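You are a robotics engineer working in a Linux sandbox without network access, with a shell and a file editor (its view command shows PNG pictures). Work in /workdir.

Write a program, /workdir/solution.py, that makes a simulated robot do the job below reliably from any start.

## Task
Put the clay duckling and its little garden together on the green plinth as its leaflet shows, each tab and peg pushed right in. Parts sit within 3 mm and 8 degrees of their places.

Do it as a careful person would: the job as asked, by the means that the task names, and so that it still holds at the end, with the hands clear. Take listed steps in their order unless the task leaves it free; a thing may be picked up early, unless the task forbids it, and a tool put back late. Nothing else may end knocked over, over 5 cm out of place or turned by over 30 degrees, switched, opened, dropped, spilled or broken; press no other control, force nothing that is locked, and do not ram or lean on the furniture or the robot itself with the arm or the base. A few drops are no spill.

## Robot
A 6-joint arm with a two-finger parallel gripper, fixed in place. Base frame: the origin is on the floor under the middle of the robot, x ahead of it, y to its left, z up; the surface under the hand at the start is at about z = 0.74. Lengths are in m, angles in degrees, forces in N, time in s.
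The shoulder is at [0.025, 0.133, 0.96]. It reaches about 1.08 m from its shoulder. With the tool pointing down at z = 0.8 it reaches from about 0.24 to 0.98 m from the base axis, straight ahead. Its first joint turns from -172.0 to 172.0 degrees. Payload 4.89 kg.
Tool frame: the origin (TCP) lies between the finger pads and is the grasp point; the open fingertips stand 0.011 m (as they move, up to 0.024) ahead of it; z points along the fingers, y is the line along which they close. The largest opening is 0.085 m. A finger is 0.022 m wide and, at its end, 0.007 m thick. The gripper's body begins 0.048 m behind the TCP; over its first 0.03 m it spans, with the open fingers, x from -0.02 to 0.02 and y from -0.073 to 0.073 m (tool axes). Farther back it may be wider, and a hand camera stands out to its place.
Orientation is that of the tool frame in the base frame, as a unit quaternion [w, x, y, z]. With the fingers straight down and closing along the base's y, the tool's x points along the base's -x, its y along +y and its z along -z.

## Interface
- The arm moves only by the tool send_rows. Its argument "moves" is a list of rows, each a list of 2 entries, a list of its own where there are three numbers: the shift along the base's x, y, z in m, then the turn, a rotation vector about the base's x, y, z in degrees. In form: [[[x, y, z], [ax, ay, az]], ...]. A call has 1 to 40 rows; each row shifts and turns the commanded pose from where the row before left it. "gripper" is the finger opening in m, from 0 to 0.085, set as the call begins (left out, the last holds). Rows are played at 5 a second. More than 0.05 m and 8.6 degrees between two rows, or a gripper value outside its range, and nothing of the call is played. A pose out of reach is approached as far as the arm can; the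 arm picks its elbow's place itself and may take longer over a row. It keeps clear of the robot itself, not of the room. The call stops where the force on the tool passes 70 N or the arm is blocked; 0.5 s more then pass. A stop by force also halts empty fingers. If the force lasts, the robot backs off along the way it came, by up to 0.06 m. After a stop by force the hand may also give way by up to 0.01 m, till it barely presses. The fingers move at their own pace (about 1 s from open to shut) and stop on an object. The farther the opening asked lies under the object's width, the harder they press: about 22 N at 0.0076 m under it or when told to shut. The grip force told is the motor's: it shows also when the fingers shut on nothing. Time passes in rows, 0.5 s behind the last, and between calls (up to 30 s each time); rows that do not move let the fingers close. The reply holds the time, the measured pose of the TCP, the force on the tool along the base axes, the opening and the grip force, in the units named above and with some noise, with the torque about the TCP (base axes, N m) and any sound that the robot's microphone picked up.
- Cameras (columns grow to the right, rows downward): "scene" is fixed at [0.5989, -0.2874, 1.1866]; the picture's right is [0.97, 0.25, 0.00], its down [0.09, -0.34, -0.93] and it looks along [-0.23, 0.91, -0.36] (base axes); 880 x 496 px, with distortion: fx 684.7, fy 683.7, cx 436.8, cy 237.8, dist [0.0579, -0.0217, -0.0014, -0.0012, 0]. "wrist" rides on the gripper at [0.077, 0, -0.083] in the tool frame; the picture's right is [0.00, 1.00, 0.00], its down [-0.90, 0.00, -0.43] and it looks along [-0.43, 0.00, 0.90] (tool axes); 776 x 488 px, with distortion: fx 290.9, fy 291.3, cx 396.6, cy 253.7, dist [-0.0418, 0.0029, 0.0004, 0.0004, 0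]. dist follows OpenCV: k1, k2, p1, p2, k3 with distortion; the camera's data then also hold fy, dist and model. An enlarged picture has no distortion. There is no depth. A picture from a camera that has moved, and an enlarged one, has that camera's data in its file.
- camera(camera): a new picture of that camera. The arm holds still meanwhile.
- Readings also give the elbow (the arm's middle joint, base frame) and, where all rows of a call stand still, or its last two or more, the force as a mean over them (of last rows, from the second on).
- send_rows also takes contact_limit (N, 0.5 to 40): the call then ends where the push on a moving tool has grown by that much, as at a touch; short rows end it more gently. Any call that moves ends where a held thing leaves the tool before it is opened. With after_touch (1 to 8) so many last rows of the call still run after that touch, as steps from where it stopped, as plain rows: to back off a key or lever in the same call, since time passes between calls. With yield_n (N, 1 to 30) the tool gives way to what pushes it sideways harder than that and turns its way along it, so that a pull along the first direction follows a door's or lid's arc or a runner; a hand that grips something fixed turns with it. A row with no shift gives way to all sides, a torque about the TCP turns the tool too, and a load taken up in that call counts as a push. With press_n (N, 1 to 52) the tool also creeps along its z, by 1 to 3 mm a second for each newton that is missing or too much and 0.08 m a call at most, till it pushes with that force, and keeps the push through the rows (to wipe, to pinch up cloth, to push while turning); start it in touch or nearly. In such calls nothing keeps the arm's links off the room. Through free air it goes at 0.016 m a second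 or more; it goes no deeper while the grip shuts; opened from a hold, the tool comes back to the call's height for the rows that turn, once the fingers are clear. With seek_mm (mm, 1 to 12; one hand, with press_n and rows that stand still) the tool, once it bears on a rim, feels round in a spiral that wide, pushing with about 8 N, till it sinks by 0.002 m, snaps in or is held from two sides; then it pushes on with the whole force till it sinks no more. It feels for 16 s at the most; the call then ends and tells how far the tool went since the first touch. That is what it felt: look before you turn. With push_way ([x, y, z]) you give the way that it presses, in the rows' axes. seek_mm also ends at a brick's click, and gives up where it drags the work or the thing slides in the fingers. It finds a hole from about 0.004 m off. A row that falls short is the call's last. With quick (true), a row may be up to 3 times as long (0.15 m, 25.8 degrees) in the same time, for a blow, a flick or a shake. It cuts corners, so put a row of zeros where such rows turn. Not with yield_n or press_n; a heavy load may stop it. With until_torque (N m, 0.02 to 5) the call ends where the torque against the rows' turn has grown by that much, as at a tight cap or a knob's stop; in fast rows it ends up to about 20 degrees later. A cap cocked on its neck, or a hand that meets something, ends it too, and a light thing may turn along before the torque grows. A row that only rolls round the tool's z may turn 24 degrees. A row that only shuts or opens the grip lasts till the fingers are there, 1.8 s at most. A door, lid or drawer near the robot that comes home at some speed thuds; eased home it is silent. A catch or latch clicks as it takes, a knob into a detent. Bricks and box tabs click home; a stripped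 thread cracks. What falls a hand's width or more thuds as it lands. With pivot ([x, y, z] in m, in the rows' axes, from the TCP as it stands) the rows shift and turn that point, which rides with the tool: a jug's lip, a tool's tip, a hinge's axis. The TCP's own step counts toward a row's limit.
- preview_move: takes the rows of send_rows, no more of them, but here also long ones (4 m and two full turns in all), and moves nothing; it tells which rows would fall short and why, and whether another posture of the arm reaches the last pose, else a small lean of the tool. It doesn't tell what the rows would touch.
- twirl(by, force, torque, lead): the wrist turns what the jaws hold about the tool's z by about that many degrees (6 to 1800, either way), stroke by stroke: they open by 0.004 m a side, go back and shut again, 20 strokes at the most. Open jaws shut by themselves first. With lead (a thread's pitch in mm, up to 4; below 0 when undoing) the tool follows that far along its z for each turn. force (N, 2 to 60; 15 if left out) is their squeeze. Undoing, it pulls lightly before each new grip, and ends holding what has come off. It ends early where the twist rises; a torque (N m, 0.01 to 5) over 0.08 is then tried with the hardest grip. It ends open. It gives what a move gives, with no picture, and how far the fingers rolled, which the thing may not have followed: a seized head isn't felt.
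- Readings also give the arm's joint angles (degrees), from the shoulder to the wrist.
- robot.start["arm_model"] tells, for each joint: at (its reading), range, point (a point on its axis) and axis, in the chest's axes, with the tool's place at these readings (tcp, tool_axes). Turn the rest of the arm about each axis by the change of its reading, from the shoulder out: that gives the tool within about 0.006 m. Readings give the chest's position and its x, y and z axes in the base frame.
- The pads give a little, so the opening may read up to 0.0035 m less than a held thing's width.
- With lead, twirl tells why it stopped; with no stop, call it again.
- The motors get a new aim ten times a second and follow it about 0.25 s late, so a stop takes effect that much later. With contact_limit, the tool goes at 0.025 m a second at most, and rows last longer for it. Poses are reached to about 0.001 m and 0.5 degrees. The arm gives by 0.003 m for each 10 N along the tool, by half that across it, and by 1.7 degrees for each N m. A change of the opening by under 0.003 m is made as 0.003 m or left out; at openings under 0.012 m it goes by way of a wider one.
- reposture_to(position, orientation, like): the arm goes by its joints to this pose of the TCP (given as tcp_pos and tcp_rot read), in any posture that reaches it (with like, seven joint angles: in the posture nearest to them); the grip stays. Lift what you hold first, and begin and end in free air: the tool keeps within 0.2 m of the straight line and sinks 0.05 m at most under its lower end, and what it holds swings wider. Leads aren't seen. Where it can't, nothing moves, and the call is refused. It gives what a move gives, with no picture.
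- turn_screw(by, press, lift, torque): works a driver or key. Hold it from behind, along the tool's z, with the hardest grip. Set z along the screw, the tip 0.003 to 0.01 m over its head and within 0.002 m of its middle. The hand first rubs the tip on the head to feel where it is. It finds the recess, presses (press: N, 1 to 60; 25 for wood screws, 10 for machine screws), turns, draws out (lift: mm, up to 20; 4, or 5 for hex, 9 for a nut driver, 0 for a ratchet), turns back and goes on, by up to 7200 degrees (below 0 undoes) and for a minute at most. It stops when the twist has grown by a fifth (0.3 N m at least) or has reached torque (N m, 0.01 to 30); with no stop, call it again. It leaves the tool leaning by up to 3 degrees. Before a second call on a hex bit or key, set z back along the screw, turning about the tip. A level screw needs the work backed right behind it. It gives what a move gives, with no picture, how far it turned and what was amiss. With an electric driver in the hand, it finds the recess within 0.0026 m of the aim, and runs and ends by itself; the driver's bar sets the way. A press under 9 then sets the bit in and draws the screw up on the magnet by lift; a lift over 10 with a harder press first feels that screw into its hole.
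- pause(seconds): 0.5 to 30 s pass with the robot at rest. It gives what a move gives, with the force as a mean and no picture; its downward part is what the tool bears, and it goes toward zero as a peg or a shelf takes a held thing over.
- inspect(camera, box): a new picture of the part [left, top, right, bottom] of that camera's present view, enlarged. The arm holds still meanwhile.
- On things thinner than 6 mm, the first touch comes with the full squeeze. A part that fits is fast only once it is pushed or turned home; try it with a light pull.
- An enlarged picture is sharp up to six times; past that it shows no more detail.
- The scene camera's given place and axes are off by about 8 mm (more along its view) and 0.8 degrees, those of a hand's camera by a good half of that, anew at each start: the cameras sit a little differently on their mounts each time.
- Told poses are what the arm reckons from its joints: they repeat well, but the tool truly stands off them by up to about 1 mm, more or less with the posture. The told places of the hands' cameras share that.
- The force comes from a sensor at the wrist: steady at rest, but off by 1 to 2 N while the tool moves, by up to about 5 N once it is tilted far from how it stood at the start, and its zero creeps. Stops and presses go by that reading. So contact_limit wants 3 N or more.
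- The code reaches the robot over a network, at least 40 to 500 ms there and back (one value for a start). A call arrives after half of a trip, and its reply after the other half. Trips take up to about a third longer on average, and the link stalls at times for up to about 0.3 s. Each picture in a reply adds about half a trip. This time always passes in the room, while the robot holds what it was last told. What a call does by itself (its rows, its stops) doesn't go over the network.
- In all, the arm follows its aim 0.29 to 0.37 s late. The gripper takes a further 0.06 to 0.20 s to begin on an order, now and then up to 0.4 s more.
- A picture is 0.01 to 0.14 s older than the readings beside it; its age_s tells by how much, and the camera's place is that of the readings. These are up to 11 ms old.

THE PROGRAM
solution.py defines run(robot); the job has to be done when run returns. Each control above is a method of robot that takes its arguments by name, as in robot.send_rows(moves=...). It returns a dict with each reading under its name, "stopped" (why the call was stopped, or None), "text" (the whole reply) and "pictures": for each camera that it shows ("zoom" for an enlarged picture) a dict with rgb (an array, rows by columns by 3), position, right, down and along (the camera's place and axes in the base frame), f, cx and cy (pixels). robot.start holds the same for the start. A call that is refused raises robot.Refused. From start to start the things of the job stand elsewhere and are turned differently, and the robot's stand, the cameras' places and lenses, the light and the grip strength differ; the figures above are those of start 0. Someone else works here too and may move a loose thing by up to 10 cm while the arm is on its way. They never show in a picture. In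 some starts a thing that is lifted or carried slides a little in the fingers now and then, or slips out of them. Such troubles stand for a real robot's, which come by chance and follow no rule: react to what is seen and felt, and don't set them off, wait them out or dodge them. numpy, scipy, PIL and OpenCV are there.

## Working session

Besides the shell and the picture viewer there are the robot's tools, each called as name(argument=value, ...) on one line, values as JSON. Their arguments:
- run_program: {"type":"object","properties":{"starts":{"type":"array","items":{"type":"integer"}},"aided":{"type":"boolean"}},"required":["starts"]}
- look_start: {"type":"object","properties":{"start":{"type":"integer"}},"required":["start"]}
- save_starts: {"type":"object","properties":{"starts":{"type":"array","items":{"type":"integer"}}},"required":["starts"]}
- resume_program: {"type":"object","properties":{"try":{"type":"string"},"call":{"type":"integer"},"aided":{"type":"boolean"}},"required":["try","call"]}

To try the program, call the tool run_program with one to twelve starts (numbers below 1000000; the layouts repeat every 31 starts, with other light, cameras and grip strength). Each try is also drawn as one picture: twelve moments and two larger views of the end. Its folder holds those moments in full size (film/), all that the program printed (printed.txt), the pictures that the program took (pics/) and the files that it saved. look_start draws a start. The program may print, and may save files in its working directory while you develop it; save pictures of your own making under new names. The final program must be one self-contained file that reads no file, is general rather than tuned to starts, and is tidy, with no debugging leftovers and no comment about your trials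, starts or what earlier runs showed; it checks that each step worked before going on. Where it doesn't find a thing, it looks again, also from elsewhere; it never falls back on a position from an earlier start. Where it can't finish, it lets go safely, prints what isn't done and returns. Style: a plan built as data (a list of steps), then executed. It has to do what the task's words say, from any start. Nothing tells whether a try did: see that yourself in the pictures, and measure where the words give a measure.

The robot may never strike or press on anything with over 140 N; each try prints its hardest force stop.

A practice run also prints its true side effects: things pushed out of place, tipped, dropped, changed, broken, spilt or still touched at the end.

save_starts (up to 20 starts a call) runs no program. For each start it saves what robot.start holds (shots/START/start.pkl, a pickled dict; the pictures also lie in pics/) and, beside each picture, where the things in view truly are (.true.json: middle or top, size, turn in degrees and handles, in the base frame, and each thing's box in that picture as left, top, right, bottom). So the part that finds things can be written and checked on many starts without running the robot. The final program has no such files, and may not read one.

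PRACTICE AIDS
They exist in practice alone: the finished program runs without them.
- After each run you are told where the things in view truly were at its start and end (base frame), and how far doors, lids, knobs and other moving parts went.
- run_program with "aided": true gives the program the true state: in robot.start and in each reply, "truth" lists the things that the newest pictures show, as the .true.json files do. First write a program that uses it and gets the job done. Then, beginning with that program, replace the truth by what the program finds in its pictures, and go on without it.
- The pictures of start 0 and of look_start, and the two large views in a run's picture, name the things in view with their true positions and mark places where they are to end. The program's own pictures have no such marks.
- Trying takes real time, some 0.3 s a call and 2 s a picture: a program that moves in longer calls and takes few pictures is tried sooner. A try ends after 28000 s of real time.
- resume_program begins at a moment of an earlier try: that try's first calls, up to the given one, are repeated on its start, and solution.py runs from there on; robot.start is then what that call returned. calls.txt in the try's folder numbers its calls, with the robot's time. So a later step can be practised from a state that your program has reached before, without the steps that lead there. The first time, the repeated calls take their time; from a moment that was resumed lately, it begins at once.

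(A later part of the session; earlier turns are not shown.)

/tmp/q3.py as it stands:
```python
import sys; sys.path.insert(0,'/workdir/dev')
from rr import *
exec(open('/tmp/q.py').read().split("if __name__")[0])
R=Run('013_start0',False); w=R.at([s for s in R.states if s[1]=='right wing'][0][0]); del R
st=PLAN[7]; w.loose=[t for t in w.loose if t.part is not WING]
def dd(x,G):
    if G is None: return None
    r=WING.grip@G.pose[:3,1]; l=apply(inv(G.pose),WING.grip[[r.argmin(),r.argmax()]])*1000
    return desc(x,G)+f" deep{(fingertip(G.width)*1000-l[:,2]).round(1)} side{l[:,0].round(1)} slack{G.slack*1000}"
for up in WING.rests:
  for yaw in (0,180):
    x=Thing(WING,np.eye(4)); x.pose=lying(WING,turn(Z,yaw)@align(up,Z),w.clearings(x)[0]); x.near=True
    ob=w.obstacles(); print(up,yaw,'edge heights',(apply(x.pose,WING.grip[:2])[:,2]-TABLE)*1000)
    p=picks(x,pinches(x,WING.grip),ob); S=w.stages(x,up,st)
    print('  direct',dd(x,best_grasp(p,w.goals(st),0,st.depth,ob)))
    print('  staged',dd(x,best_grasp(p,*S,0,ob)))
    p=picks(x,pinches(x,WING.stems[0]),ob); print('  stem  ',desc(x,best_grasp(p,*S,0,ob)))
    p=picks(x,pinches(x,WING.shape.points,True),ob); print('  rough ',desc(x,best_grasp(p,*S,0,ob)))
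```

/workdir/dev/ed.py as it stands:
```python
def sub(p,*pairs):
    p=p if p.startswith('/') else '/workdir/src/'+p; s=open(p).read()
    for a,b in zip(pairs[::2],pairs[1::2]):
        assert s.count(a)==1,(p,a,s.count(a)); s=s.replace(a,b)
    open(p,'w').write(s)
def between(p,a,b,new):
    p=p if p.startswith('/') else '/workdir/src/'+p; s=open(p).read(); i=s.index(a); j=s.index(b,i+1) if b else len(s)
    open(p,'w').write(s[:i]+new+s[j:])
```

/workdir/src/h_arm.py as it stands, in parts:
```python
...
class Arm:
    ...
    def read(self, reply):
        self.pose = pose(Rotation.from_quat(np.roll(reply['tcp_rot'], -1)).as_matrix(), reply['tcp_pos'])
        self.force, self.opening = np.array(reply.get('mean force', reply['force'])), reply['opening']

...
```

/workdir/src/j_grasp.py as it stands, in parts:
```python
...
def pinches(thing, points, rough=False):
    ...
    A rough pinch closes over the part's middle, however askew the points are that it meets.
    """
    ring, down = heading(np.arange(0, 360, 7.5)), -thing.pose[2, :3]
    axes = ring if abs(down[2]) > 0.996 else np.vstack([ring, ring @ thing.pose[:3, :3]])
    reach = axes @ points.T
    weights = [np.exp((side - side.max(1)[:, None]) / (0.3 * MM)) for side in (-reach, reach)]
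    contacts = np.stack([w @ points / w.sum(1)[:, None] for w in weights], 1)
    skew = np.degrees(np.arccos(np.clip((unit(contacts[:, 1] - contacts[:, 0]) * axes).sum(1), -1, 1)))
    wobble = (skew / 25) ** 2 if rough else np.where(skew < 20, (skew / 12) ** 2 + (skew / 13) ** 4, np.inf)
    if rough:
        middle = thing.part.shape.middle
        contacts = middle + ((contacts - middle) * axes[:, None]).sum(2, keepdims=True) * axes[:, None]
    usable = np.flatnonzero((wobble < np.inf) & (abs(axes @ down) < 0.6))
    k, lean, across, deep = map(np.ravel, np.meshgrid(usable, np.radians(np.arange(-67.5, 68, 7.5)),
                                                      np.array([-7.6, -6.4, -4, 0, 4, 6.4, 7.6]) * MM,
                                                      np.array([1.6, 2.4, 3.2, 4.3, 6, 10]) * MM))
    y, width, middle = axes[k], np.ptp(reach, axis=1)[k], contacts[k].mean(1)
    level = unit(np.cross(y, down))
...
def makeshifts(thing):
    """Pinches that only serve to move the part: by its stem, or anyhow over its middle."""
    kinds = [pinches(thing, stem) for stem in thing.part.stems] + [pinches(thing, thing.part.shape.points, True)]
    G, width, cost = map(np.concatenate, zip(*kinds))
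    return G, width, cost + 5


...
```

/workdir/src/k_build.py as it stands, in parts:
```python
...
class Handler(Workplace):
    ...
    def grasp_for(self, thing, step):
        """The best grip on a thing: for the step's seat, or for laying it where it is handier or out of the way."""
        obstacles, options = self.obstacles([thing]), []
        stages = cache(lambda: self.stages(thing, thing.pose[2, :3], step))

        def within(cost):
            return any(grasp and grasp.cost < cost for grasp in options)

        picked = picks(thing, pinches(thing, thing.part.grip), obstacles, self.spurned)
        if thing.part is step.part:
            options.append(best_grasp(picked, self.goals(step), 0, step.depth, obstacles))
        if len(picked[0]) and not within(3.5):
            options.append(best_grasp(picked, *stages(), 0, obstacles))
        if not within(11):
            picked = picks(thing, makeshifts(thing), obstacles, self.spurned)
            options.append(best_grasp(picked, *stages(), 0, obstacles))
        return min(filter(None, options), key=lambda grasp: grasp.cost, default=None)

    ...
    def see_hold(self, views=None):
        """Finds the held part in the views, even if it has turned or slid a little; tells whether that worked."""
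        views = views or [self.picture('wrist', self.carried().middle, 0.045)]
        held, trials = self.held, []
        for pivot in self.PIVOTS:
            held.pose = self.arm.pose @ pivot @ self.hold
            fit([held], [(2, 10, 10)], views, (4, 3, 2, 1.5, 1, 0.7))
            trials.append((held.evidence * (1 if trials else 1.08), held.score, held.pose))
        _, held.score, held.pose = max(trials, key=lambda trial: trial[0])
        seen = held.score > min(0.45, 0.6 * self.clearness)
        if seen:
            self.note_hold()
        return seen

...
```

```bash
cd /workdir && python3 - <<'E'
exec(open('/workdir/dev/ed.py').read())
sub('j_grasp.py',"""    wobble = (skew / 25) ** 2 if rough else np.where(skew < 20, (skew / 12) ** 2 + (skew / 13) ** 4, np.inf)
""","""    wobble = np.where(rough | (skew < 20), (skew / 15) ** 2 + (axes @ down / 0.25) ** 2, np.inf)
""","return G, width, cost + 5","return G, width, cost + 7")
sub('k_build.py',"min(0.45, 0.6 * self.clearness)","min(0.4, 0.6 * self.clearness)","within(11)","within(13)")
E
python3 dev/build.py dev/harness.py dev/main.py; python3 /tmp/q3.py | cut -c1-170
```

```text
[0.3  0.95 0.12] 0 edge heights [10.65  3.9 ]
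  direct wing cost 11.2 w22 lean 23>13 goal t60 low 49 spare -0.2 y[ 0.97 -0.26  0.  ] deep[1.6 6.7] side[-5.4 -2.6] slack9.000000000000002
  staged wing cost 15.2 w22 lean 0>0 goal t83 low 3 spare -0.4 y[-0.95  0.3   0.04] deep[11.1  4.3] side[ 0.1 -0.1] slack9.000000000000002
  stem   wing cost 12.2 w10 lean 3>21 goal t102 low 0 spare 0.5 y[-0.97  0.26  0.  ]
  rough  wing cost 10.9 w46 lean 0>0 goal t83 low 0 spare 2.3 y[-0.12 -0.09  0.99]
[0.3  0.95 0.12] 180 edge heights [10.65  3.9 ]
  direct wing cost 9.8 w21 lean 38>18 goal t60 low 49 spare -0.4 y[ 0.95 -0.31  0.09] deep[2.4 6.1] side[-7.1 -0.9] slack9.000000000000002
  staged wing cost 15.2 w22 lean 0>0 goal t83 low 3 spare -0.4 y[-0.95  0.3   0.04] deep[11.1  4.3] side[ 0.1 -0.1] slack9.000000000000002
  stem   wing cost 12.2 w10 lean 3>21 goal t102 low 0 spare 0.5 y[ 0.97 -0.26 -0.  ]
  rough  wing cost 10.9 w46 lean 0>0 goal t83 low 0 spare 2.3 y[ 0.12  0.09 -0.99]
[-0.25  0.96  0.11] 0 edge heights [4.23 9.9 ]
  direct wing cost 8.4 w22 lean 23>13 goal t60 low 49 spare -0.8 y[-0.97 -0.25  0.01] deep[3.2 8.1] side[5.4 2.6] slack9.000000000000002
  staged wing cost 12.5 w22 lean 0>0 goal t84 low 3 spare -0.1 y[-0.97 -0.25  0.01] deep[ 4.3 10. ] side[ 0.4 -0.4] slack9.000000000000002
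  stem   wing cost 11.8 w10 lean 0>0 goal t84 low 3 spare -0.0 y[-0.97 -0.26  0.  ]
  rough  wing cost 9.0 w46 lean 0>0 goal t84 low 0 spare 2.2 y[ 0.03 -0.1   0.99]
[-0.25  0.96  0.11] 180 edge heights [4.23 9.9 ]
  direct wing cost 7.8 w22 lean 37>18 goal t60 low 49 spare -0.7 y[-0.97 -0.25  0.01] deep[2.4 6.4] side[6. 2.] slack9.000000000000002
  staged wing cost 12.5 w22 lean 0>0 goal t84 low 3 spare -0.1 y[ 0.97  0.25 -0.01] deep[10.   4.3] side[ 0.4 -0.4] slack9.000000000000002
  stem   wing cost 11.8 w10 lean 0>0 goal t84 low 3 spare -0.0 y[-0.97 -0.26  0.  ]
  rough  wing cost 9.0 w46 lean 0>0 goal t84 low 0 spare 2.2 y[ 0.03 -0.1   0.99]
[ 0.1   0.97 -0.21] 0 edge heights [8.04 5.78]
  direct None
  staged wing cost 8.7 w22 lean 0>0 goal t102 low 3 spare 1.5 y[ 0.99 -0.1   0.03] deep[4.3 6.6] side[-0.1  0.1] slack9.000000000000002
  stem   wing cost 7.2 w9 lean 9>9 goal t102 low 0 spare 4.0 y[-1.  0. -0.]
  rough  wing cost 7.5 w23 lean 0>0 goal t102 low 0 spare 3.8 y[ 0.99 -0.1   0.03]
[ 0.1   0.97 -0.21] 180 edge heights [8.04 5.78]
  direct wing cost 5.9 w22 lean 37>6 goal t60 low 49 spare -0.6 y[ 0.99 -0.1   0.03] deep[3.2 4.9] side[-4.7 -3.3] slack9.000000000000002
  staged wing cost 8.7 w22 lean 0>0 goal t102 low 3 spare 1.5 y[ 0.99 -0.1   0.03] deep[4.3 6.6] side[-0.1  0.1] slack9.000000000000002
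  stem   wing cost 7.2 w9 lean 9>9 goal t102 low 0 spare 4.0 y[-1.  0. -0.]
  rough  wing cost 7.5 w23 lean 0>0 goal t102 low 0 spare 3.8 y[ 0.99 -0.1   0.03]
[-0.2   0.97 -0.12] 0 edge heights [4.58 9.11]
  direct wing cost 11.0 w22 lean 38>8 goal t60 low 49 spare -0.6 y[ 0.98  0.19 -0.06] deep[5.5 2.4] side[-2.3 -5.7] slack9.000000000000002
  staged wing cost 12.6 w22 lean 0>0 goal t97 low 3 spare 0.3 y[ 0.98  0.19 -0.06] deep[8.8 4.3] side[ 0.4 -0.4] slack9.000000000000002
  stem   wing cost 9.8 w9 lean 12>8 goal t102 low 0 spare 1.6 y[-1.  0.  0.]
  rough  wing cost 9.8 w46 lean 0>0 goal t97 low 0 spare 3.3 y[-0.1   0.1   0.99]
[-0.2   0.97 -0.12] 180 edge heights [4.58 9.11]
  direct wing cost 7.3 w22 lean 60>24 goal t60 low 49 spare 0.3 y[ 0.98  0.19 -0.06] deep[5.9 4.3] side[-4.3 -8.5] slack9.000000000000002
  staged wing cost 12.6 w22 lean 0>0 goal t97 low 3 spare 0.3 y[ 0.98  0.19 -0.06] deep[8.8 4.3] side[ 0.4 -0.4] slack9.000000000000002
  stem   wing cost 9.8 w9 lean 12>8 goal t102 low 0 spare 1.6 y[1. 0. 0.]
  rough  wing cost 9.8 w46 lean 0>0 goal t97 low 0 spare 3.3 y[-0.1   0.1   0.99]
```

```bash
cd /workdir && timeout 570 python3 /tmp/q.py 015_start2,015_start4,015_start6,015_start7,015_start8 8 2>&1 | cut -c1-190
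```

```text
== 015_start2 14
left foot 60 r-18 [-265.  152.   10.]  foot cost 15.7 w25 lean 38>15 goal t45 low 0 spare 1.7 y[-0.53 -0.58  0.62] 11.1
right foot 50 r-14 [-252. -255.    8.]  foot cost 9.5 w22 lean 3>3 goal t50 low 0 spare 1.5 y[ 0.92  0.38 -0.  ] 8.6
right wing 97 r-12 [-265.  -26.    7.]  wing cost 18.1 w46 lean 7>7 goal t97 low 0 spare 1.1 y[ 0.11 -0.1  -0.99] 3.7
left wing 82 r17 [-279.  -92.    6.]  wing cost 18.7 w45 lean 8>8 goal t82 low 0 spare 1.0 y[-0.16  0.19 -0.97] 3.2
== 015_start4 12
left foot 162 r-8 [-294. -142.   12.]  foot cost 22.3 w22 lean 52>46 goal t64 low 8 spare 0.2 y[ 0.92  0.39 -0.03] 11.2
right foot MISSING
tulip 85 r0 [-319. -113.    6.]  tulip cost 14.3 w60 lean 52>53 goal t85 low 0 spare 1.2 y[ 0.1  -0.08  0.99] 6.6
right wing 78 r-2 [-220.  173.    6.]  wing cost 11.7 w22 lean 12>12 goal t60 low 50 spare -0.8 y[-0.99  0.13 -0.  ] 3.3
left wing 83 r17 [-302.  -14.    6.]  wing cost 19.2 w46 lean 23>23 goal t83 low 0 spare 1.7 y[ 0.01  0.12 -0.99] 3.5
beak MISSING
== 015_start6 9
right foot MISSING
toadstool MISSING
tulip MISSING
tail MISSING
right wing 82 r17 [-290.  193.    6.]  wing cost 21.9 w22 lean 30>30 goal t82 low 0 spare -0.2 y[-0.96  0.3   0.01] 2.6
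left wing MISSING
== 015_start7 14
right wing 80 r18 [-209.  219.    5.]  wing cost 27.7 w36 lean 38>38 goal t80 low 3 spare 0.1 y[-0.68  0.34 -0.65] 2.9
left wing 84 r19 [-275.  158.    7.]  wing cost 16.6 w21 lean 15>15 goal t84 low 3 spare 0.1 y[ 0.95 -0.31 -0.09] 4.3
== 015_start8 13
right foot 50 r3 [-240.  213.    8.]  foot cost 14.1 w23 lean 37>38 goal t50 low 3 spare -0.8 y[ 0.97  0.13 -0.22] 9.1
toadstool MISSING
left wing 84 r17 [-205.   19.    7.]  wing cost 16.7 w46 lean 0>0 goal t84 low 0 spare 2.0 y[ 0.07  0.09 -0.99] 2.9
rss 163
```

```bash
cd /workdir && timeout 570 python3 /tmp/q.py 015_start10,015_start11,015_start13,015_start14,015_start15 8 2>&1 | cut -c1-190
```

```text
== 015_start10 14
left foot 49 r-14 [ -62. -168.    7.]  foot cost 8.8 w22 lean 8>16 goal t45 low 3 spare 2.0 y[0.92 0.38 0.  ] 9.9
right foot 54 r-8 [-191.  225.    8.]  foot cost 21.2 w23 lean 45>45 goal t54 low 0 spare 1.1 y[-0.99 -0.12 -0.06] 10.6
body 179 r-1 [184.  83.  21.]  body cost 40.0 w53 lean 0>0 goal t179 low 0 spare 17.1 y[0.5  0.87 0.  ] 23.5
right wing 83 r17 [18. 47.  6.]  wing cost 9.5 w22 lean 23>13 goal t60 low 50 spare -0.8 y[ 0.97 -0.26  0.  ] 3.1
left wing 82 r17 [83. 55.  6.]  wing cost 9.0 w22 lean 23>15 goal t60 low 50 spare -0.5 y[ 0.95 -0.3   0.01] 3.1
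== 015_start11 14
right foot 50 r-13 [-225.  179.    8.]  foot cost 8.9 w22 lean 22>23 goal t50 low 0 spare 3.2 y[ 0.9   0.41 -0.14] 7.5
right wing 83 r17 [ 21. 136.   5.]  wing cost 13.6 w22 lean 0>0 goal t83 low 3 spare -0.1 y[-0.96  0.29 -0.01] 3.5
== 015_start13 13
right foot 94 r68 [-145.   33.    9.]  foot cost 34.9 w24 lean 22>44 goal t60 low 8 spare 2.4 y[-0.37 -0.82 -0.44] 10.2
tail MISSING
right wing 100 r15 [-246. -161.    8.]  wing cost 10.6 w22 lean 38>13 goal t60 low 50 spare -0.7 y[-0.97  0.26  0.  ] 3.5
left wing 82 r17 [-267.   14.    5.]  wing cost 18.9 w46 lean 7>8 goal t82 low 0 spare 0.9 y[-0.11  0.18 -0.98] 2.9
== 015_start14 13
right wing 83 r18 [-309.   88.    6.]  wing cost 21.6 w46 lean 30>30 goal t83 low 0 spare 0.6 y[ 0.05 -0.15  0.99] 2.7
left wing MISSING
== 015_start15 13
right foot MISSING
rss 162
```

run_program(starts=[0,1,2,3,4,5,6,7,8,9,10,11], aided=true)

```text
start 0: the program ran to its end; ended at 1641 s after 830 calls; force stops 0; side effects: none; picture: runs/016_start0/film.png
truly, at the start (base frame, m): green plinth middle [0.46, 0.582, 0.802], turned -44.0 degrees; duckling foot middle [0.161, 0.567, 0.748], turned 44.0 degrees; duckling foot middle [0.363, 0.532, 0.748], turned -175.0 degrees; clay toadstool middle [0.495, 0.694, 0.762], turned -17.0 degrees; clay tulip middle [0.455, 0.853, 0.747], turned -157.0 degrees; egg ornament middle [0.435, 0.768, 0.76], turned -144.0 degrees; duckling body middle [0.363, 0.427, 0.763], turned -88.0 degrees; duckling wing middle [0.218, 0.555, 0.746], turned -28.0 degrees; duckling wing middle [0.376, 0.829, 0.746], turned 129.0 degrees; duckling tail middle [0.295, 0.747, 0.746], turned 77.0 degrees; bow collar middle [0.687, 0.46, 0.745], turned 59.0 degrees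; duckling head middle [0.529, 0.471, 0.758], turned 77.0 degrees; duckling beak middle [0.587, 0.537, 0.745], turned 45.0 degrees; duckling hat middle [0.591, 0.345, 0.751], turned -173.0 degrees; hat bobble middle [0.569, 0.629, 0.752], turned -154.0 degrees; carousel bunny middle [0.623, 0.237, 0.786], turned -45.0 degrees
truly, at the end (base frame, m): green plinth middle [0.46, 0.582, 0.802], turned -44.0 degrees; duckling foot middle [0.453, 0.549, 0.762], turned -29.0 degrees; duckling foot middle [0.427, 0.574, 0.762], turned -59.0 degrees; clay toadstool middle [0.399, 0.6, 0.773], turned 126.0 degrees; clay tulip middle [0.531, 0.572, 0.778], turned -111.0 degrees; egg ornament middle [0.478, 0.522, 0.77], turned -174.0 degrees; duckling body middle [0.467, 0.589, 0.785], turned -45.0 degrees; duckling wing middle [0.49, 0.566, 0.801], turned -135.0 degrees; duckling wing middle [0.444, 0.612, 0.801], turned -138.0 degrees; duckling tail middle [0.486, 0.609, 0.802], turned 135.0 degrees; bow collar middle [0.465, 0.588, 0.813], turned -44.0 degrees; duckling head middle [0.467, 0.59, 0.836], turned -44.0 degrees; duckling beak middle [0.449, 0.572, 0.836], turned -44.0 degrees; duckling hat middle [0.467, 0.589, 0.865], turned -44.0 degrees; hat bobble middle [0.467, 0.589, 0.881], turned 104.0 degrees; carousel bunny middle [0.623, 0.237, 0.786], turned -45.0 degrees

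start 1: the program ran to its end; ended at 1311 s after 707 calls; force stops 0; side effects: none; picture: runs/016_start1/film.png
truly, at the start (base frame, m): green plinth middle [0.453, -0.554, 0.802], turned -136.0 degrees; duckling foot middle [0.543, -0.453, 0.748], turned -61.0 degrees; duckling foot middle [0.301, -0.431, 0.748], turned -35.0 degrees; clay toadstool middle [0.78, -0.313, 0.762], turned -23.0 degrees; clay tulip middle [0.415, -0.382, 0.747], turned -38.0 degrees; egg ornament middle [0.849, -0.433, 0.76], turned 83.0 degrees; duckling body middle [0.605, -0.576, 0.763], turned 134.0 degrees; duckling wing middle [0.659, -0.209, 0.746], turned -144.0 degrees; duckling wing middle [0.479, -0.27, 0.746], turned -100.0 degrees; duckling tail middle [0.348, -0.451, 0.746], turned 142.0 degrees; bow collar middle [0.484, -0.704, 0.745], turned -36.0 degrees; duckling head middle [0.415, -0.755, 0.758], turned 147.0 degrees; duckling beak middle [0.849, -0.511, 0.745], turned 89.0 degrees; duckling hat middle [0.317, -0.612, 0.751], turned 149.0 degrees; hat bobble middle [0.67, -0.599, 0.752], turned 23.0 degrees; carousel bunny middle [0.202, -0.729, 0.786], turned -135.0 degrees
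truly, at the end (base frame, m): green plinth middle [0.453, -0.554, 0.802], turned -136.0 degrees; duckling foot middle [0.421, -0.546, 0.762], turned -119.0 degrees; duckling foot middle [0.446, -0.521, 0.762], turned -152.0 degrees; clay toadstool middle [0.472, -0.493, 0.773], turned 153.0 degrees; clay tulip middle [0.441, -0.624, 0.778], turned -133.0 degrees; egg ornament middle [0.392, -0.572, 0.77], turned 110.0 degrees; duckling body middle [0.46, -0.561, 0.785], turned -135.0 degrees; duckling wing middle [0.659, -0.209, 0.746], turned -144.0 degrees; duckling wing middle [0.479, -0.27, 0.746], turned -100.0 degrees; duckling tail middle [0.324, -0.392, 0.746], turned 0.0 degrees; bow collar middle [0.484, -0.704, 0.745], turned -36.0 degrees; duckling head middle [0.415, -0.755, 0.758], turned 147.0 degrees; duckling beak middle [0.849, -0.511, 0.745], turned 89.0 degrees; duckling hat middle [0.317, -0.612, 0.751], turned 149.0 degrees; hat bobble middle [0.67, -0.599, 0.752], turned 23.0 degrees; carousel bunny middle [0.202, -0.729, 0.786], turned -135.0 degrees

start 2: the program ran to its end; ended at 1125 s after 408 calls; force stops 0; side effects: none; picture: runs/016_start2/film.png
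truly, at the start (base frame, m): green plinth middle [0.519, 0.617, 0.802], turned -43.0 degrees; duckling foot middle [0.127, 0.668, 0.748], turned -178.0 degrees; duckling foot middle [0.405, 0.966, 0.748], turned -73.0 degrees; clay toadstool middle [0.302, 0.897, 0.762], turned -176.0 degrees; clay tulip middle [0.2, 0.527, 0.747], turned 138.0 degrees; egg ornament middle [0.37, 0.568, 0.76], turned 13.0 degrees; duckling body middle [0.644, 0.423, 0.763], turned -30.0 degrees; duckling wing middle [0.28, 0.839, 0.747], turned 141.0 degrees; duckling wing middle [0.224, 0.802, 0.746], turned 125.0 degrees; duckling tail middle [0.627, 0.527, 0.746], turned -139.0 degrees; bow collar middle [0.468, 0.467, 0.745], turned 90.0 degrees; duckling head middle [0.706, 0.554, 0.758], turned -114.0 degrees; duckling beak middle [0.296, 0.672, 0.745], turned -9.0 degrees; duckling hat middle [0.503, 0.391, 0.751], turned 57.0 degrees; hat bobble middle [0.471, 0.852, 0.752], turned 14.0 degrees; slotted drying block middle [0.333, 0.744, 0.75], turned -45.0 degrees
truly, at the end (base frame, m): green plinth middle [0.519, 0.617, 0.802], turned -43.0 degrees; duckling foot middle [0.331, 0.457, 0.748], turned 45.0 degrees; duckling foot middle [0.487, 0.609, 0.762], turned -59.0 degrees; clay toadstool middle [0.302, 0.897, 0.762], turned -176.0 degrees; clay tulip middle [0.2, 0.527, 0.747], turned 138.0 degrees; egg ornament middle [0.413, 0.544, 0.76], turned 107.0 degrees; duckling body middle [0.644, 0.423, 0.763], turned -30.0 degrees; duckling wing middle [0.28, 0.839, 0.747], turned 141.0 degrees; duckling wing middle [0.224, 0.802, 0.746], turned 125.0 degrees; duckling tail middle [0.627, 0.527, 0.746], turned -139.0 degrees; bow collar middle [0.468, 0.467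, 0.745], turned 90.0 degrees; duckling head middle [0.706, 0.554, 0.758], turned -114.0 degrees; duckling beak middle [0.296, 0.672, 0.745], turned -9.0 degrees; duckling hat middle [0.503, 0.391, 0.751], turned 57.0 degrees; hat bobble middle [0.471, 0.852, 0.752], turned 14.0 degrees; slotted drying block middle [0.333, 0.744, 0.75], turned -45.0 degrees

start 3: the program ran to its end; ended at 1007 s after 384 calls; force stops 0; side effects: none; picture: runs/016_start3/film.png
truly, at the start (base frame, m): green plinth middle [0.45, 0.634, 0.802], turned -45.0 degrees; duckling foot middle [0.116, 0.72, 0.748], turned -148.0 degrees; duckling foot middle [0.207, 0.865, 0.748], turned 82.0 degrees; clay toadstool middle [0.168, 0.596, 0.762], turned 68.0 degrees; clay tulip middle [0.413, 0.738, 0.747], turned -98.0 degrees; egg ornament middle [0.547, 0.567, 0.76], turned 53.0 degrees; duckling body middle [0.572, 0.488, 0.763], turned 44.0 degrees; duckling wing middle [0.366, 0.48, 0.747], turned -114.0 degrees; duckling wing middle [0.23, 0.517, 0.746], turned -152.0 degrees; duckling tail middle [0.286, 0.598, 0.746], turned 89.0 degrees; bow collar middle [0.283, 0.436, 0.745], turned -73.0 degrees; duckling head middle [0.492, 0.461, 0.758], turned -168.0 degrees; duckling beak middle [0.361, 0.698, 0.745], turned 142.0 degrees; duckling hat middle [0.504, 0.73, 0.751], turned -10.0 degrees; hat bobble middle [0.314, 0.965, 0.752], turned -26.0 degrees; carousel bunny middle [0.623, 0.308, 0.786], turned -45.0 degrees
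truly, at the end (base frame, m): green plinth middle [0.45, 0.634, 0.802], turned -45.0 degrees; duckling foot middle [0.401, 0.315, 0.748], turned 87.0 degrees; duckling foot middle [0.207, 0.865, 0.748], turned 82.0 degrees; clay toadstool middle [0.168, 0.596, 0.762], turned 68.0 degrees; clay tulip middle [0.413, 0.738, 0.747], turned -98.0 degrees; egg ornament middle [0.547, 0.567, 0.76], turned 53.0 degrees; duckling body middle [0.572, 0.488, 0.763], turned 44.0 degrees; duckling wing middle [0.366, 0.48, 0.747], turned -114.0 degrees; duckling wing middle [0.23, 0.517, 0.746], turned -152.0 degrees; duckling tail middle [0.286, 0.598, 0.746], turned 89.0 degrees; bow collar middle [0.283, 0.436, 0.745], turned -73.0 degrees; duckling head middle [0.492, 0.461, 0.758], turned -168.0 degrees; duckling beak middle [0.361, 0.698, 0.745], turned 142.0 degrees; duckling hat middle [0.504, 0.73, 0.751], turned -10.0 degrees; hat bobble middle [0.314, 0.965, 0.752], turned -26.0 degrees; slotted drying block middle [0.263, 0.744, 0.75], turned -45.0 degrees

start 4: the program ran to its end; ended at 756 s after 285 calls; force stops 1, the hardest at 70 N; side effects: none; picture: runs/016_start4/film.png
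truly, at the start (base frame, m): green plinth middle [0.521, 0.564, 0.802], turned -45.0 degrees; duckling foot middle [0.177, 0.707, 0.751], turned 120.0 degrees; duckling foot middle [0.224, 0.627, 0.748], turned 18.0 degrees; clay toadstool middle [0.426, 0.796, 0.762], turned 32.0 degrees; clay tulip middle [0.179, 0.744, 0.747], turned 108.0 degrees; egg ornament middle [0.506, 0.768, 0.76], turned 3.0 degrees; duckling body middle [0.628, 0.484, 0.763], turned -93.0 degrees; duckling wing middle [0.453, 0.877, 0.746], turned -107.0 degrees; duckling wing middle [0.262, 0.803, 0.746], turned 136.0 degrees; duckling tail middle [0.39, 0.468, 0.746], turned -47.0 degrees; bow collar middle [0.434, 0.438, 0.745], turned -57.0 degrees; duckling head middle [0.737, 0.44, 0.758], turned 4.0 degrees; duckling beak middle [0.471, 0.354, 0.745], turned 146.0 degrees; duckling hat middle [0.561, 0.306, 0.751], turned 140.0 degrees; hat bobble middle [0.676, 0.547, 0.752], turned 80.0 degrees; slotted drying block middle [0.334, 0.673, 0.75], turned -45.0 degrees
truly, at the end (base frame, m): green plinth middle [0.521, 0.564, 0.802], turned -45.0 degrees; duckling foot middle [0.513, 0.531, 0.762], turned -29.0 degrees; duckling foot middle [0.488, 0.556, 0.762], turned -61.0 degrees; clay toadstool middle [0.46, 0.582, 0.773], turned -98.0 degrees; clay tulip middle [0.153, 0.733, 0.747], turned -50.0 degrees; egg ornament middle [0.506, 0.768, 0.76], turned 3.0 degrees; duckling body middle [0.628, 0.484, 0.763], turned -93.0 degrees; duckling wing middle [0.453, 0.877, 0.746], turned -107.0 degrees; duckling wing middle [0.262, 0.803, 0.746], turned 136.0 degrees; duckling tail middle [0.39, 0.468, 0.746], turned -47.0 degrees; bow collar middle [0.434, 0.438, 0.745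], turned -57.0 degrees; duckling head middle [0.737, 0.44, 0.758], turned 4.0 degrees; duckling beak middle [0.471, 0.354, 0.745], turned 146.0 degrees; duckling hat middle [0.561, 0.306, 0.751], turned 140.0 degrees; hat bobble middle [0.676, 0.547, 0.752], turned 80.0 degrees; carousel bunny middle [0.693, 0.237, 0.786], turned -45.0 degrees

start 5: the program ran to its end; ended at 1096 s after 484 calls; force stops 0; side effects: none; picture: runs/016_start5/film.png
truly, at the start (base frame, m): green plinth middle [0.524, 0.571, 0.802], turned -46.0 degrees; duckling foot middle [0.328, 0.504, 0.748], turned -137.0 degrees; duckling foot middle [0.403, 0.567, 0.748], turned 150.0 degrees; clay toadstool middle [0.285, 0.548, 0.762], turned -13.0 degrees; clay tulip middle [0.551, 0.688, 0.747], turned -162.0 degrees; egg ornament middle [0.136, 0.671, 0.76], turned 19.0 degrees; duckling body middle [0.38, 0.438, 0.763], turned 52.0 degrees; duckling wing middle [0.123, 0.697, 0.747], turned 118.0 degrees; duckling wing middle [0.403, 0.916, 0.747], turned 37.0 degrees; duckling tail middle [0.563, 0.366, 0.746], turned 37.0 degrees; bow collar middle [0.489, 0.461, 0.745], turned -108.0 degrees; duckling head middle [0.701, 0.546, 0.758], turned -78.0 degrees; duckling beak middle [0.215, 0.678, 0.745], turned 39.0 degrees; duckling hat middle [0.728, 0.401, 0.751], turned -102.0 degrees; hat bobble middle [0.66, 0.472, 0.752], turned -164.0 degrees
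truly, at the end (base frame, m): green plinth middle [0.524, 0.571, 0.802], turned -46.0 degrees; duckling foot middle [0.492, 0.564, 0.762], turned -62.0 degrees; duckling foot middle [0.516, 0.539, 0.762], turned -31.0 degrees; clay toadstool middle [0.464, 0.591, 0.773], turned -66.0 degrees; clay tulip middle [0.595, 0.559, 0.778], turned -171.0 degrees; egg ornament middle [0.542, 0.51, 0.77], turned -114.0 degrees; duckling body middle [0.531, 0.578, 0.785], turned -46.0 degrees; duckling wing middle [0.123, 0.697, 0.747], turned 118.0 degrees; duckling wing middle [0.554, 0.555, 0.801], turned 44.0 degrees; duckling tail middle [0.551, 0.598, 0.802], turned 134.0 degrees; bow collar middle [0.489, 0.461, 0.745], turned -108.0 degrees; duckling head middle [0.701, 0.546, 0.758], turned -78.0 degrees; duckling beak middle [0.215, 0.678, 0.745], turned 39.0 degrees; duckling hat middle [0.728, 0.401, 0.751], turned -102.0 degrees; hat bobble middle [0.66, 0.472, 0.752], turned -164.0 degrees; carousel bunny middle [0.693, 0.237, 0.786], turned -45.0 degrees

start 6: the program ran to its end; ended at 2027 s after 947 calls; force stops 0; side effects: none; picture: runs/016_start6/film.png
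truly, at the start (base frame, m): green plinth middle [0.471, 0.585, 0.802], turned -68.0 degrees; duckling foot middle [0.175, 0.773, 0.751], turned 3.0 degrees; duckling foot middle [0.283, 0.548, 0.748], turned -100.0 degrees; clay toadstool middle [0.315, 0.503, 0.762], turned -138.0 degrees; clay tulip middle [0.241, 0.482, 0.747], turned -113.0 degrees; egg ornament middle [0.357, 0.53, 0.76], turned 82.0 degrees; duckling body middle [0.392, 0.478, 0.763], turned 145.0 degrees; duckling wing middle [0.143, 0.498, 0.746], turned -96.0 degrees; duckling wing middle [0.347, 0.941, 0.746], turned 32.0 degrees; duckling tail middle [0.095, 0.612, 0.746], turned 18.0 degrees; bow collar middle [0.52, 0.365, 0.745], turned 63.0 degrees; duckling head middle [0.607, 0.457, 0.758], turned -142.0 degrees; duckling beak middle [0.531, 0.462, 0.745], turned -28.0 degrees; duckling hat middle [0.31, 0.434, 0.751], turned 135.0 degrees; hat bobble middle [0.239, 0.823, 0.752], turned -24.0 degrees; slotted drying block middle [0.263, 0.673, 0.75], turned -45.0 degrees
truly, at the end (base frame, m): green plinth middle [0.471, 0.585, 0.802], turned -68.0 degrees; duckling foot middle [0.438, 0.591, 0.762], turned -83.0 degrees; duckling foot middle [0.451, 0.558, 0.762], turned -52.0 degrees; clay toadstool middle [0.422, 0.626, 0.773], turned 133.0 degrees; clay tulip middle [0.532, 0.548, 0.778], turned -121.0 degrees; egg ornament middle [0.465, 0.523, 0.77], turned 149.0 degrees; duckling body middle [0.48, 0.589, 0.785], turned -67.0 degrees; duckling wing middle [0.146, 0.499, 0.747], turned 118.0 degrees; duckling wing middle [0.347, 0.941, 0.746], turned 32.0 degrees; duckling tail middle [0.505, 0.6, 0.802], turned 113.0 degrees; bow collar middle [0.52, 0.365, 0.745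], turned 63.0 degrees; duckling head middle [0.607, 0.457, 0.758], turned -142.0 degrees; duckling beak middle [0.531, 0.462, 0.745], turned -28.0 degrees; duckling hat middle [0.31, 0.434, 0.751], turned 135.0 degrees; hat bobble middle [0.239, 0.823, 0.752], turned -24.0 degrees; slotted drying block middle [0.263, 0.673, 0.75], turned -45.0 degrees

start 7: the program ran to its end; ended at 1100 s after 402 calls; force stops 0; side effects: none; picture: runs/016_start7/film.png
truly, at the start (base frame, m): green plinth middle [0.562, 0.525, 0.802], turned -44.0 degrees; duckling foot middle [0.276, 0.532, 0.748], turned -11.0 degrees; duckling foot middle [0.529, 0.738, 0.748], turned -55.0 degrees; clay toadstool middle [0.572, 0.674, 0.762], turned 58.0 degrees; clay tulip middle [0.344, 0.807, 0.747], turned 22.0 degrees; egg ornament middle [0.441, 0.691, 0.754], turned 21.0 degrees; duckling body middle [0.657, 0.358, 0.763], turned -149.0 degrees; duckling wing middle [0.528, 0.866, 0.746], turned -17.0 degrees; duckling wing middle [0.439, 0.87, 0.746], turned 176.0 degrees; duckling tail middle [0.17, 0.615, 0.746], turned 108.0 degrees; bow collar middle [0.482, 0.24, 0.745], turned 10.0 degrees; duckling head middle [0.458, 0.388, 0.758], turned 158.0 degrees; duckling beak middle [0.654, 0.618, 0.745], turned -84.0 degrees; duckling hat middle [0.711, 0.447, 0.751], turned -33.0 degrees; hat bobble middle [0.518, 0.447, 0.752], turned 169.0 degrees; slotted drying block middle [0.369, 0.638, 0.75], turned -45.0 degrees
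truly, at the end (base frame, m): green plinth middle [0.562, 0.525, 0.802], turned -44.0 degrees; duckling foot middle [0.281, 0.437, 0.748], turned 45.0 degrees; duckling foot middle [0.53, 0.518, 0.762], turned -60.0 degrees; clay toadstool middle [0.572, 0.674, 0.762], turned 58.0 degrees; clay tulip middle [0.344, 0.807, 0.747], turned 22.0 degrees; egg ornament middle [0.441, 0.691, 0.754], turned 21.0 degrees; duckling body middle [0.657, 0.358, 0.763], turned -149.0 degrees; duckling wing middle [0.528, 0.866, 0.746], turned -17.0 degrees; duckling wing middle [0.439, 0.87, 0.746], turned 176.0 degrees; duckling tail middle [0.17, 0.615, 0.746], turned 108.0 degrees; bow collar middle [0.482, 0.24, 0.745], turned 10.0 degrees; duckling head middle [0.458, 0.388, 0.758], turned 158.0 degrees; duckling beak middle [0.654, 0.618, 0.745], turned -84.0 degrees; duckling hat middle [0.711, 0.447, 0.751], turned -33.0 degrees; hat bobble middle [0.518, 0.447, 0.752], turned 169.0 degrees; carousel bunny middle [0.729, 0.202, 0.786], turned -45.0 degrees

start 8: the program ran to its end; ended at 1729 s after 860 calls; force stops 0; side effects: none; picture: runs/016_start8/film.png
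truly, at the start (base frame, m): green plinth middle [0.676, 0.458, 0.802], turned 46.0 degrees; duckling foot middle [0.512, 0.553, 0.748], turned 158.0 degrees; duckling foot middle [0.538, 0.919, 0.748], turned 118.0 degrees; clay toadstool middle [0.3, 0.764, 0.762], turned -162.0 degrees; clay tulip middle [0.601, 0.683, 0.747], turned 18.0 degrees; egg ornament middle [0.709, 0.588, 0.76], turned 38.0 degrees; duckling body middle [0.417, 0.366, 0.763], turned 123.0 degrees; duckling wing middle [0.425, 0.758, 0.746], turned 42.0 degrees; duckling wing middle [0.523, 0.395, 0.747], turned 139.0 degrees; duckling tail middle [0.336, 0.579, 0.747], turned -148.0 degrees; bow collar middle [0.823, 0.496, 0.745], turned 59.0 degrees; duckling head middle [0.625, 0.608, 0.758], turned 57.0 degrees; duckling beak middle [0.277, 0.684, 0.745], turned -28.0 degrees; duckling hat middle [0.765, 0.556, 0.751], turned 158.0 degrees; hat bobble middle [0.655, 0.692, 0.752], turned 132.0 degrees
truly, at the end (base frame, m): green plinth middle [0.676, 0.458, 0.802], turned 46.0 degrees; duckling foot middle [0.684, 0.426, 0.762], turned 30.0 degrees; duckling foot middle [0.709, 0.451, 0.762], turned 62.0 degrees; clay toadstool middle [0.658, 0.397, 0.773], turned 122.0 degrees; clay tulip middle [0.686, 0.529, 0.778], turned 11.0 degrees; egg ornament middle [0.737, 0.477, 0.77], turned 83.0 degrees; duckling body middle [0.669, 0.465, 0.785], turned 46.0 degrees; duckling wing middle [0.647, 0.442, 0.801], turned -43.0 degrees; duckling wing middle [0.692, 0.488, 0.801], turned 136.0 degrees; duckling tail middle [0.649, 0.484, 0.802], turned -134.0 degrees; bow collar middle [0.671, 0.463, 0.813], turned 46.0 degrees; duckling head middle [0.669, 0.465, 0.836], turned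 46.0 degrees; duckling beak middle [0.687, 0.448, 0.836], turned 47.0 degrees; duckling hat middle [0.669, 0.465, 0.865], turned 46.0 degrees; hat bobble middle [0.669, 0.465, 0.881], turned 111.0 degrees; slotted drying block middle [0.404, 0.673, 0.75], turned -45.0 degrees

start 9: the program ran to its end; ended at 17 s after 28 calls; force stops 0; side effects: none; picture: runs/016_start9/film.png
truly, at the start (base frame, m): green plinth middle [0.454, 0.565, 0.802], turned -44.0 degrees; duckling foot middle [0.26, 0.763, 0.748], turned -51.0 degrees; duckling foot middle [0.514, 0.672, 0.748], turned -117.0 degrees; clay toadstool middle [0.222, 0.804, 0.762], turned 83.0 degrees; clay tulip middle [0.469, 0.727, 0.747], turned -101.0 degrees; egg ornament middle [0.436, 0.67, 0.751], turned -116.0 degrees; duckling body middle [0.527, 0.359, 0.763], turned 167.0 degrees; duckling wing middle [0.5, 0.709, 0.746], turned -41.0 degrees; duckling wing middle [0.386, 0.48, 0.747], turned -174.0 degrees; duckling tail middle [0.309, 0.364, 0.746], turned -80.0 degrees; bow collar middle [0.589, 0.536, 0.745], turned 134.0 degrees; duckling head middle [0.621, 0.442, 0.758], turned -128.0 degrees; duckling beak middle [0.235, 0.696, 0.745], turned -146.0 degrees; duckling hat middle [0.559, 0.62, 0.751], turned 117.0 degrees; hat bobble middle [0.385, 0.865, 0.752], turned -150.0 degrees; carousel bunny middle [0.623, 0.237, 0.786], turned -45.0 degrees
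truly, at the end (base frame, m): green plinth middle [0.454, 0.565, 0.802], turned -44.0 degrees; duckling foot middle [0.26, 0.763, 0.748], turned -51.0 degrees; duckling foot middle [0.514, 0.672, 0.748], turned -117.0 degrees; clay toadstool middle [0.222, 0.804, 0.762], turned 83.0 degrees; clay tulip middle [0.469, 0.727, 0.747], turned -101.0 degrees; egg ornament middle [0.436, 0.67, 0.751], turned -116.0 degrees; duckling body middle [0.527, 0.359, 0.763], turned 167.0 degrees; duckling wing middle [0.5, 0.709, 0.746], turned -41.0 degrees; duckling wing middle [0.386, 0.48, 0.747], turned -174.0 degrees; duckling tail middle [0.309, 0.364, 0.746], turned -80.0 degrees; bow collar middle [0.589, 0.536, 0.745], turned 134.0 degrees; duckling head middle [0.621, 0.442, 0.758], turned -128.0 degrees; duckling beak middle [0.235, 0.696, 0.745], turned -146.0 degrees; duckling hat middle [0.559, 0.62, 0.751], turned 117.0 degrees; hat bobble middle [0.385, 0.865, 0.752], turned -150.0 degrees; carousel bunny middle [0.623, 0.237, 0.786], turned -45.0 degrees

start 10: the program ran to its end; ended at 999 s after 383 calls; force stops 0; side effects: none; picture: runs/016_start10/film.png
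truly, at the start (base frame, m): green plinth middle [0.529, 0.531, 0.802], turned -46.0 degrees; duckling foot middle [0.395, 0.524, 0.748], turned 106.0 degrees; duckling foot middle [0.581, 0.893, 0.748], turned 110.0 degrees; clay toadstool middle [0.254, 0.681, 0.762], turned -112.0 degrees; clay tulip middle [0.658, 0.484, 0.747], turned 155.0 degrees; egg ornament middle [0.702, 0.617, 0.76], turned -22.0 degrees; duckling body middle [0.745, 0.527, 0.763], turned -37.0 degrees; duckling wing middle [0.654, 0.579, 0.746], turned 3.0 degrees; duckling wing middle [0.603, 0.619, 0.746], turned 93.0 degrees; duckling tail middle [0.61, 0.702, 0.746], turned 86.0 degrees; bow collar middle [0.647, 0.332, 0.745], turned -6.0 degrees; duckling head middle [0.572, 0.29, 0.758], turned -177.0 degrees; duckling beak middle [0.337, 0.575, 0.745], turned -110.0 degrees; duckling hat middle [0.472, 0.396, 0.751], turned 107.0 degrees; hat bobble middle [0.581, 0.771, 0.752], turned 126.0 degrees
truly, at the end (base frame, m): green plinth middle [0.529, 0.531, 0.802], turned -46.0 degrees; duckling foot middle [0.344, 0.444, 0.748], turned 39.0 degrees; duckling foot middle [0.581, 0.893, 0.748], turned 110.0 degrees; clay toadstool middle [0.254, 0.681, 0.762], turned -112.0 degrees; clay tulip middle [0.658, 0.484, 0.747], turned 155.0 degrees; egg ornament middle [0.702, 0.617, 0.76], turned -22.0 degrees; duckling body middle [0.745, 0.527, 0.763], turned -37.0 degrees; duckling wing middle [0.654, 0.579, 0.746], turned 3.0 degrees; duckling wing middle [0.603, 0.619, 0.746], turned 93.0 degrees; duckling tail middle [0.61, 0.702, 0.746], turned 86.0 degrees; bow collar middle [0.647, 0.332, 0.745], turned -6.0 degrees; duckling head middle [0.572, 0.29, 0.758], turned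 -177.0 degrees; duckling beak middle [0.337, 0.575, 0.745], turned -110.0 degrees; duckling hat middle [0.472, 0.396, 0.751], turned 107.0 degrees; hat bobble middle [0.581, 0.771, 0.752], turned 126.0 degrees; carousel bunny middle [0.764, 0.237, 0.786], turned -45.0 degrees

start 11: the program ran to its end; ended at 2066 s after 1054 calls; force stops 0; side effects: none; picture: runs/016_start11/film.png
truly, at the start (base frame, m): green plinth middle [0.475, 0.546, 0.802], turned 46.0 degrees; duckling foot middle [0.29, 0.575, 0.748], turned 107.0 degrees; duckling foot middle [0.419, 0.92, 0.748], turned 135.0 degrees; clay toadstool middle [0.232, 0.823, 0.762], turned 161.0 degrees; clay tulip middle [0.481, 0.693, 0.747], turned 129.0 degrees; egg ornament middle [0.359, 0.491, 0.76], turned -11.0 degrees; duckling body middle [0.662, 0.413, 0.763], turned 28.0 degrees; duckling wing middle [0.196, 0.625, 0.747], turned -159.0 degrees; duckling wing middle [0.561, 0.716, 0.746], turned -43.0 degrees; duckling tail middle [0.166, 0.746, 0.747], turned 146.0 degrees; bow collar middle [0.675, 0.531, 0.745], turned -65.0 degrees; duckling head middle [0.628, 0.583, 0.758], turned 134.0 degrees; duckling beak middle [0.578, 0.637, 0.745], turned -15.0 degrees; duckling hat middle [0.458, 0.344, 0.751], turned -17.0 degrees; hat bobble middle [0.298, 0.893, 0.752], turned 116.0 degrees; slotted drying block middle [0.298, 0.709, 0.75], turned -45.0 degrees
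truly, at the end (base frame, m): green plinth middle [0.475, 0.546, 0.802], turned 46.0 degrees; duckling foot middle [0.484, 0.513, 0.762], turned 30.0 degrees; duckling foot middle [0.508, 0.538, 0.762], turned 62.0 degrees; clay toadstool middle [0.458, 0.485, 0.773], turned 64.0 degrees; clay tulip middle [0.486, 0.617, 0.778], turned -157.0 degrees; egg ornament middle [0.536, 0.565, 0.77], turned -151.0 degrees; duckling body middle [0.469, 0.553, 0.785], turned 45.0 degrees; duckling wing middle [0.446, 0.53, 0.801], turned -44.0 degrees; duckling wing middle [0.492, 0.576, 0.801], turned 135.0 degrees; duckling tail middle [0.449, 0.572, 0.802], turned -134.0 degrees; bow collar middle [0.47, 0.551, 0.813], turned 46.0 degrees; duckling head middle [0.468, 0.553, 0.836], turned 46.0 degrees; duckling beak middle [0.486, 0.536, 0.836], turned 46.0 degrees; duckling hat middle [0.468, 0.553, 0.865], turned -134.0 degrees; hat bobble middle [0.469, 0.553, 0.881], turned -177.0 degrees; slotted drying block middle [0.298, 0.709, 0.75], turned -45.0 degrees
```

```bash
cd /workdir; for s in 0 1 2 3 4 5 6 7 8 9 10 11; do echo "--- $s: $(grep -c '== attempt' runs/016_start$s/log.txt) attempts"; grep -E 'PRINT|Traceback|Error' runs/016_start$s/log.txt | cut -c1-110 | uniq -c | head -16; done
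```

```text
--- 0: 23 attempts
      1 PRINT body: the body does not go right in
      2 PRINT right wing: the wing has turned in the fingers
      1 PRINT The duckling and its garden are built.
--- 1: 23 attempts
      2 PRINT tail: the tail has turned in the fingers
      1 PRINT Not done: tail, right wing, left wing, collar, head, beak, hat, bobble.
--- 2: 17 attempts
      1 PRINT right foot: the foot has turned in the fingers
      1 PRINT right foot: the arm was stopped (stopped in row 1: the held thing left the tool)
      1 PRINT Not done: right foot, toadstool, tulip, egg, body, tail, right wing, left wing, collar, head, beak, hat,
--- 3: 15 attempts
      1 PRINT left foot: the foot has turned in the fingers
      1 PRINT Not done: left foot, right foot, toadstool, tulip, egg, body, tail, right wing, left wing, collar, head,
--- 4: 20 attempts
      1 PRINT tulip: the arm was stopped (stopped in row 2: the force on the tool passed its limit at 70 N (the readin
      1 PRINT tulip: no tulip is to be seen
     12 PRINT tulip: the tulip cannot be gripped
      1 PRINT Not done: tulip, egg, body, tail, right wing, left wing, collar, head, beak, hat, bobble.
--- 5: 26 attempts
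      1 PRINT left wing: no wing is to be seen
     13 PRINT left wing: the wing cannot be gripped
      1 PRINT Not done: left wing, collar, head, beak, hat, bobble.
--- 6: 31 attempts
      1 PRINT left foot: the foot has turned in the fingers
      1 PRINT body: the body has turned in the fingers
      4 PRINT right wing: the wing has turned in the fingers
      1 PRINT Not done: right wing, left wing, collar, head, beak, hat, bobble.
--- 7: 17 attempts
      1 PRINT right foot: the foot has turned in the fingers
      1 PRINT Not done: right foot, toadstool, tulip, egg, body, tail, right wing, left wing, collar, head, beak, hat,
--- 8: 28 attempts
      1 PRINT egg: the egg is not where it was
      1 PRINT egg: no egg is to be seen
      2 PRINT tail: the tail has turned in the fingers
      1 PRINT right wing: the wing does not sit right
      1 PRINT left wing: the wing has turned in the fingers
      1 PRINT The duckling and its garden are built.
--- 9: 17 attempts
     14 PRINT left foot: there is no free path
      3 PRINT there is no free path
      1 PRINT Not done: left foot, right foot, toadstool, tulip, egg, body, tail, right wing, left wing, collar, head,
--- 10: 15 attempts
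      2 PRINT left foot: the foot has turned in the fingers
      1 PRINT Not done: left foot, right foot, toadstool, tulip, egg, body, tail, right wing, left wing, collar, head,
--- 11: 32 attempts
      4 PRINT right wing: the wing has turned in the fingers
      2 PRINT left wing: the wing has turned in the fingers
      1 PRINT The duckling and its garden are built.
```

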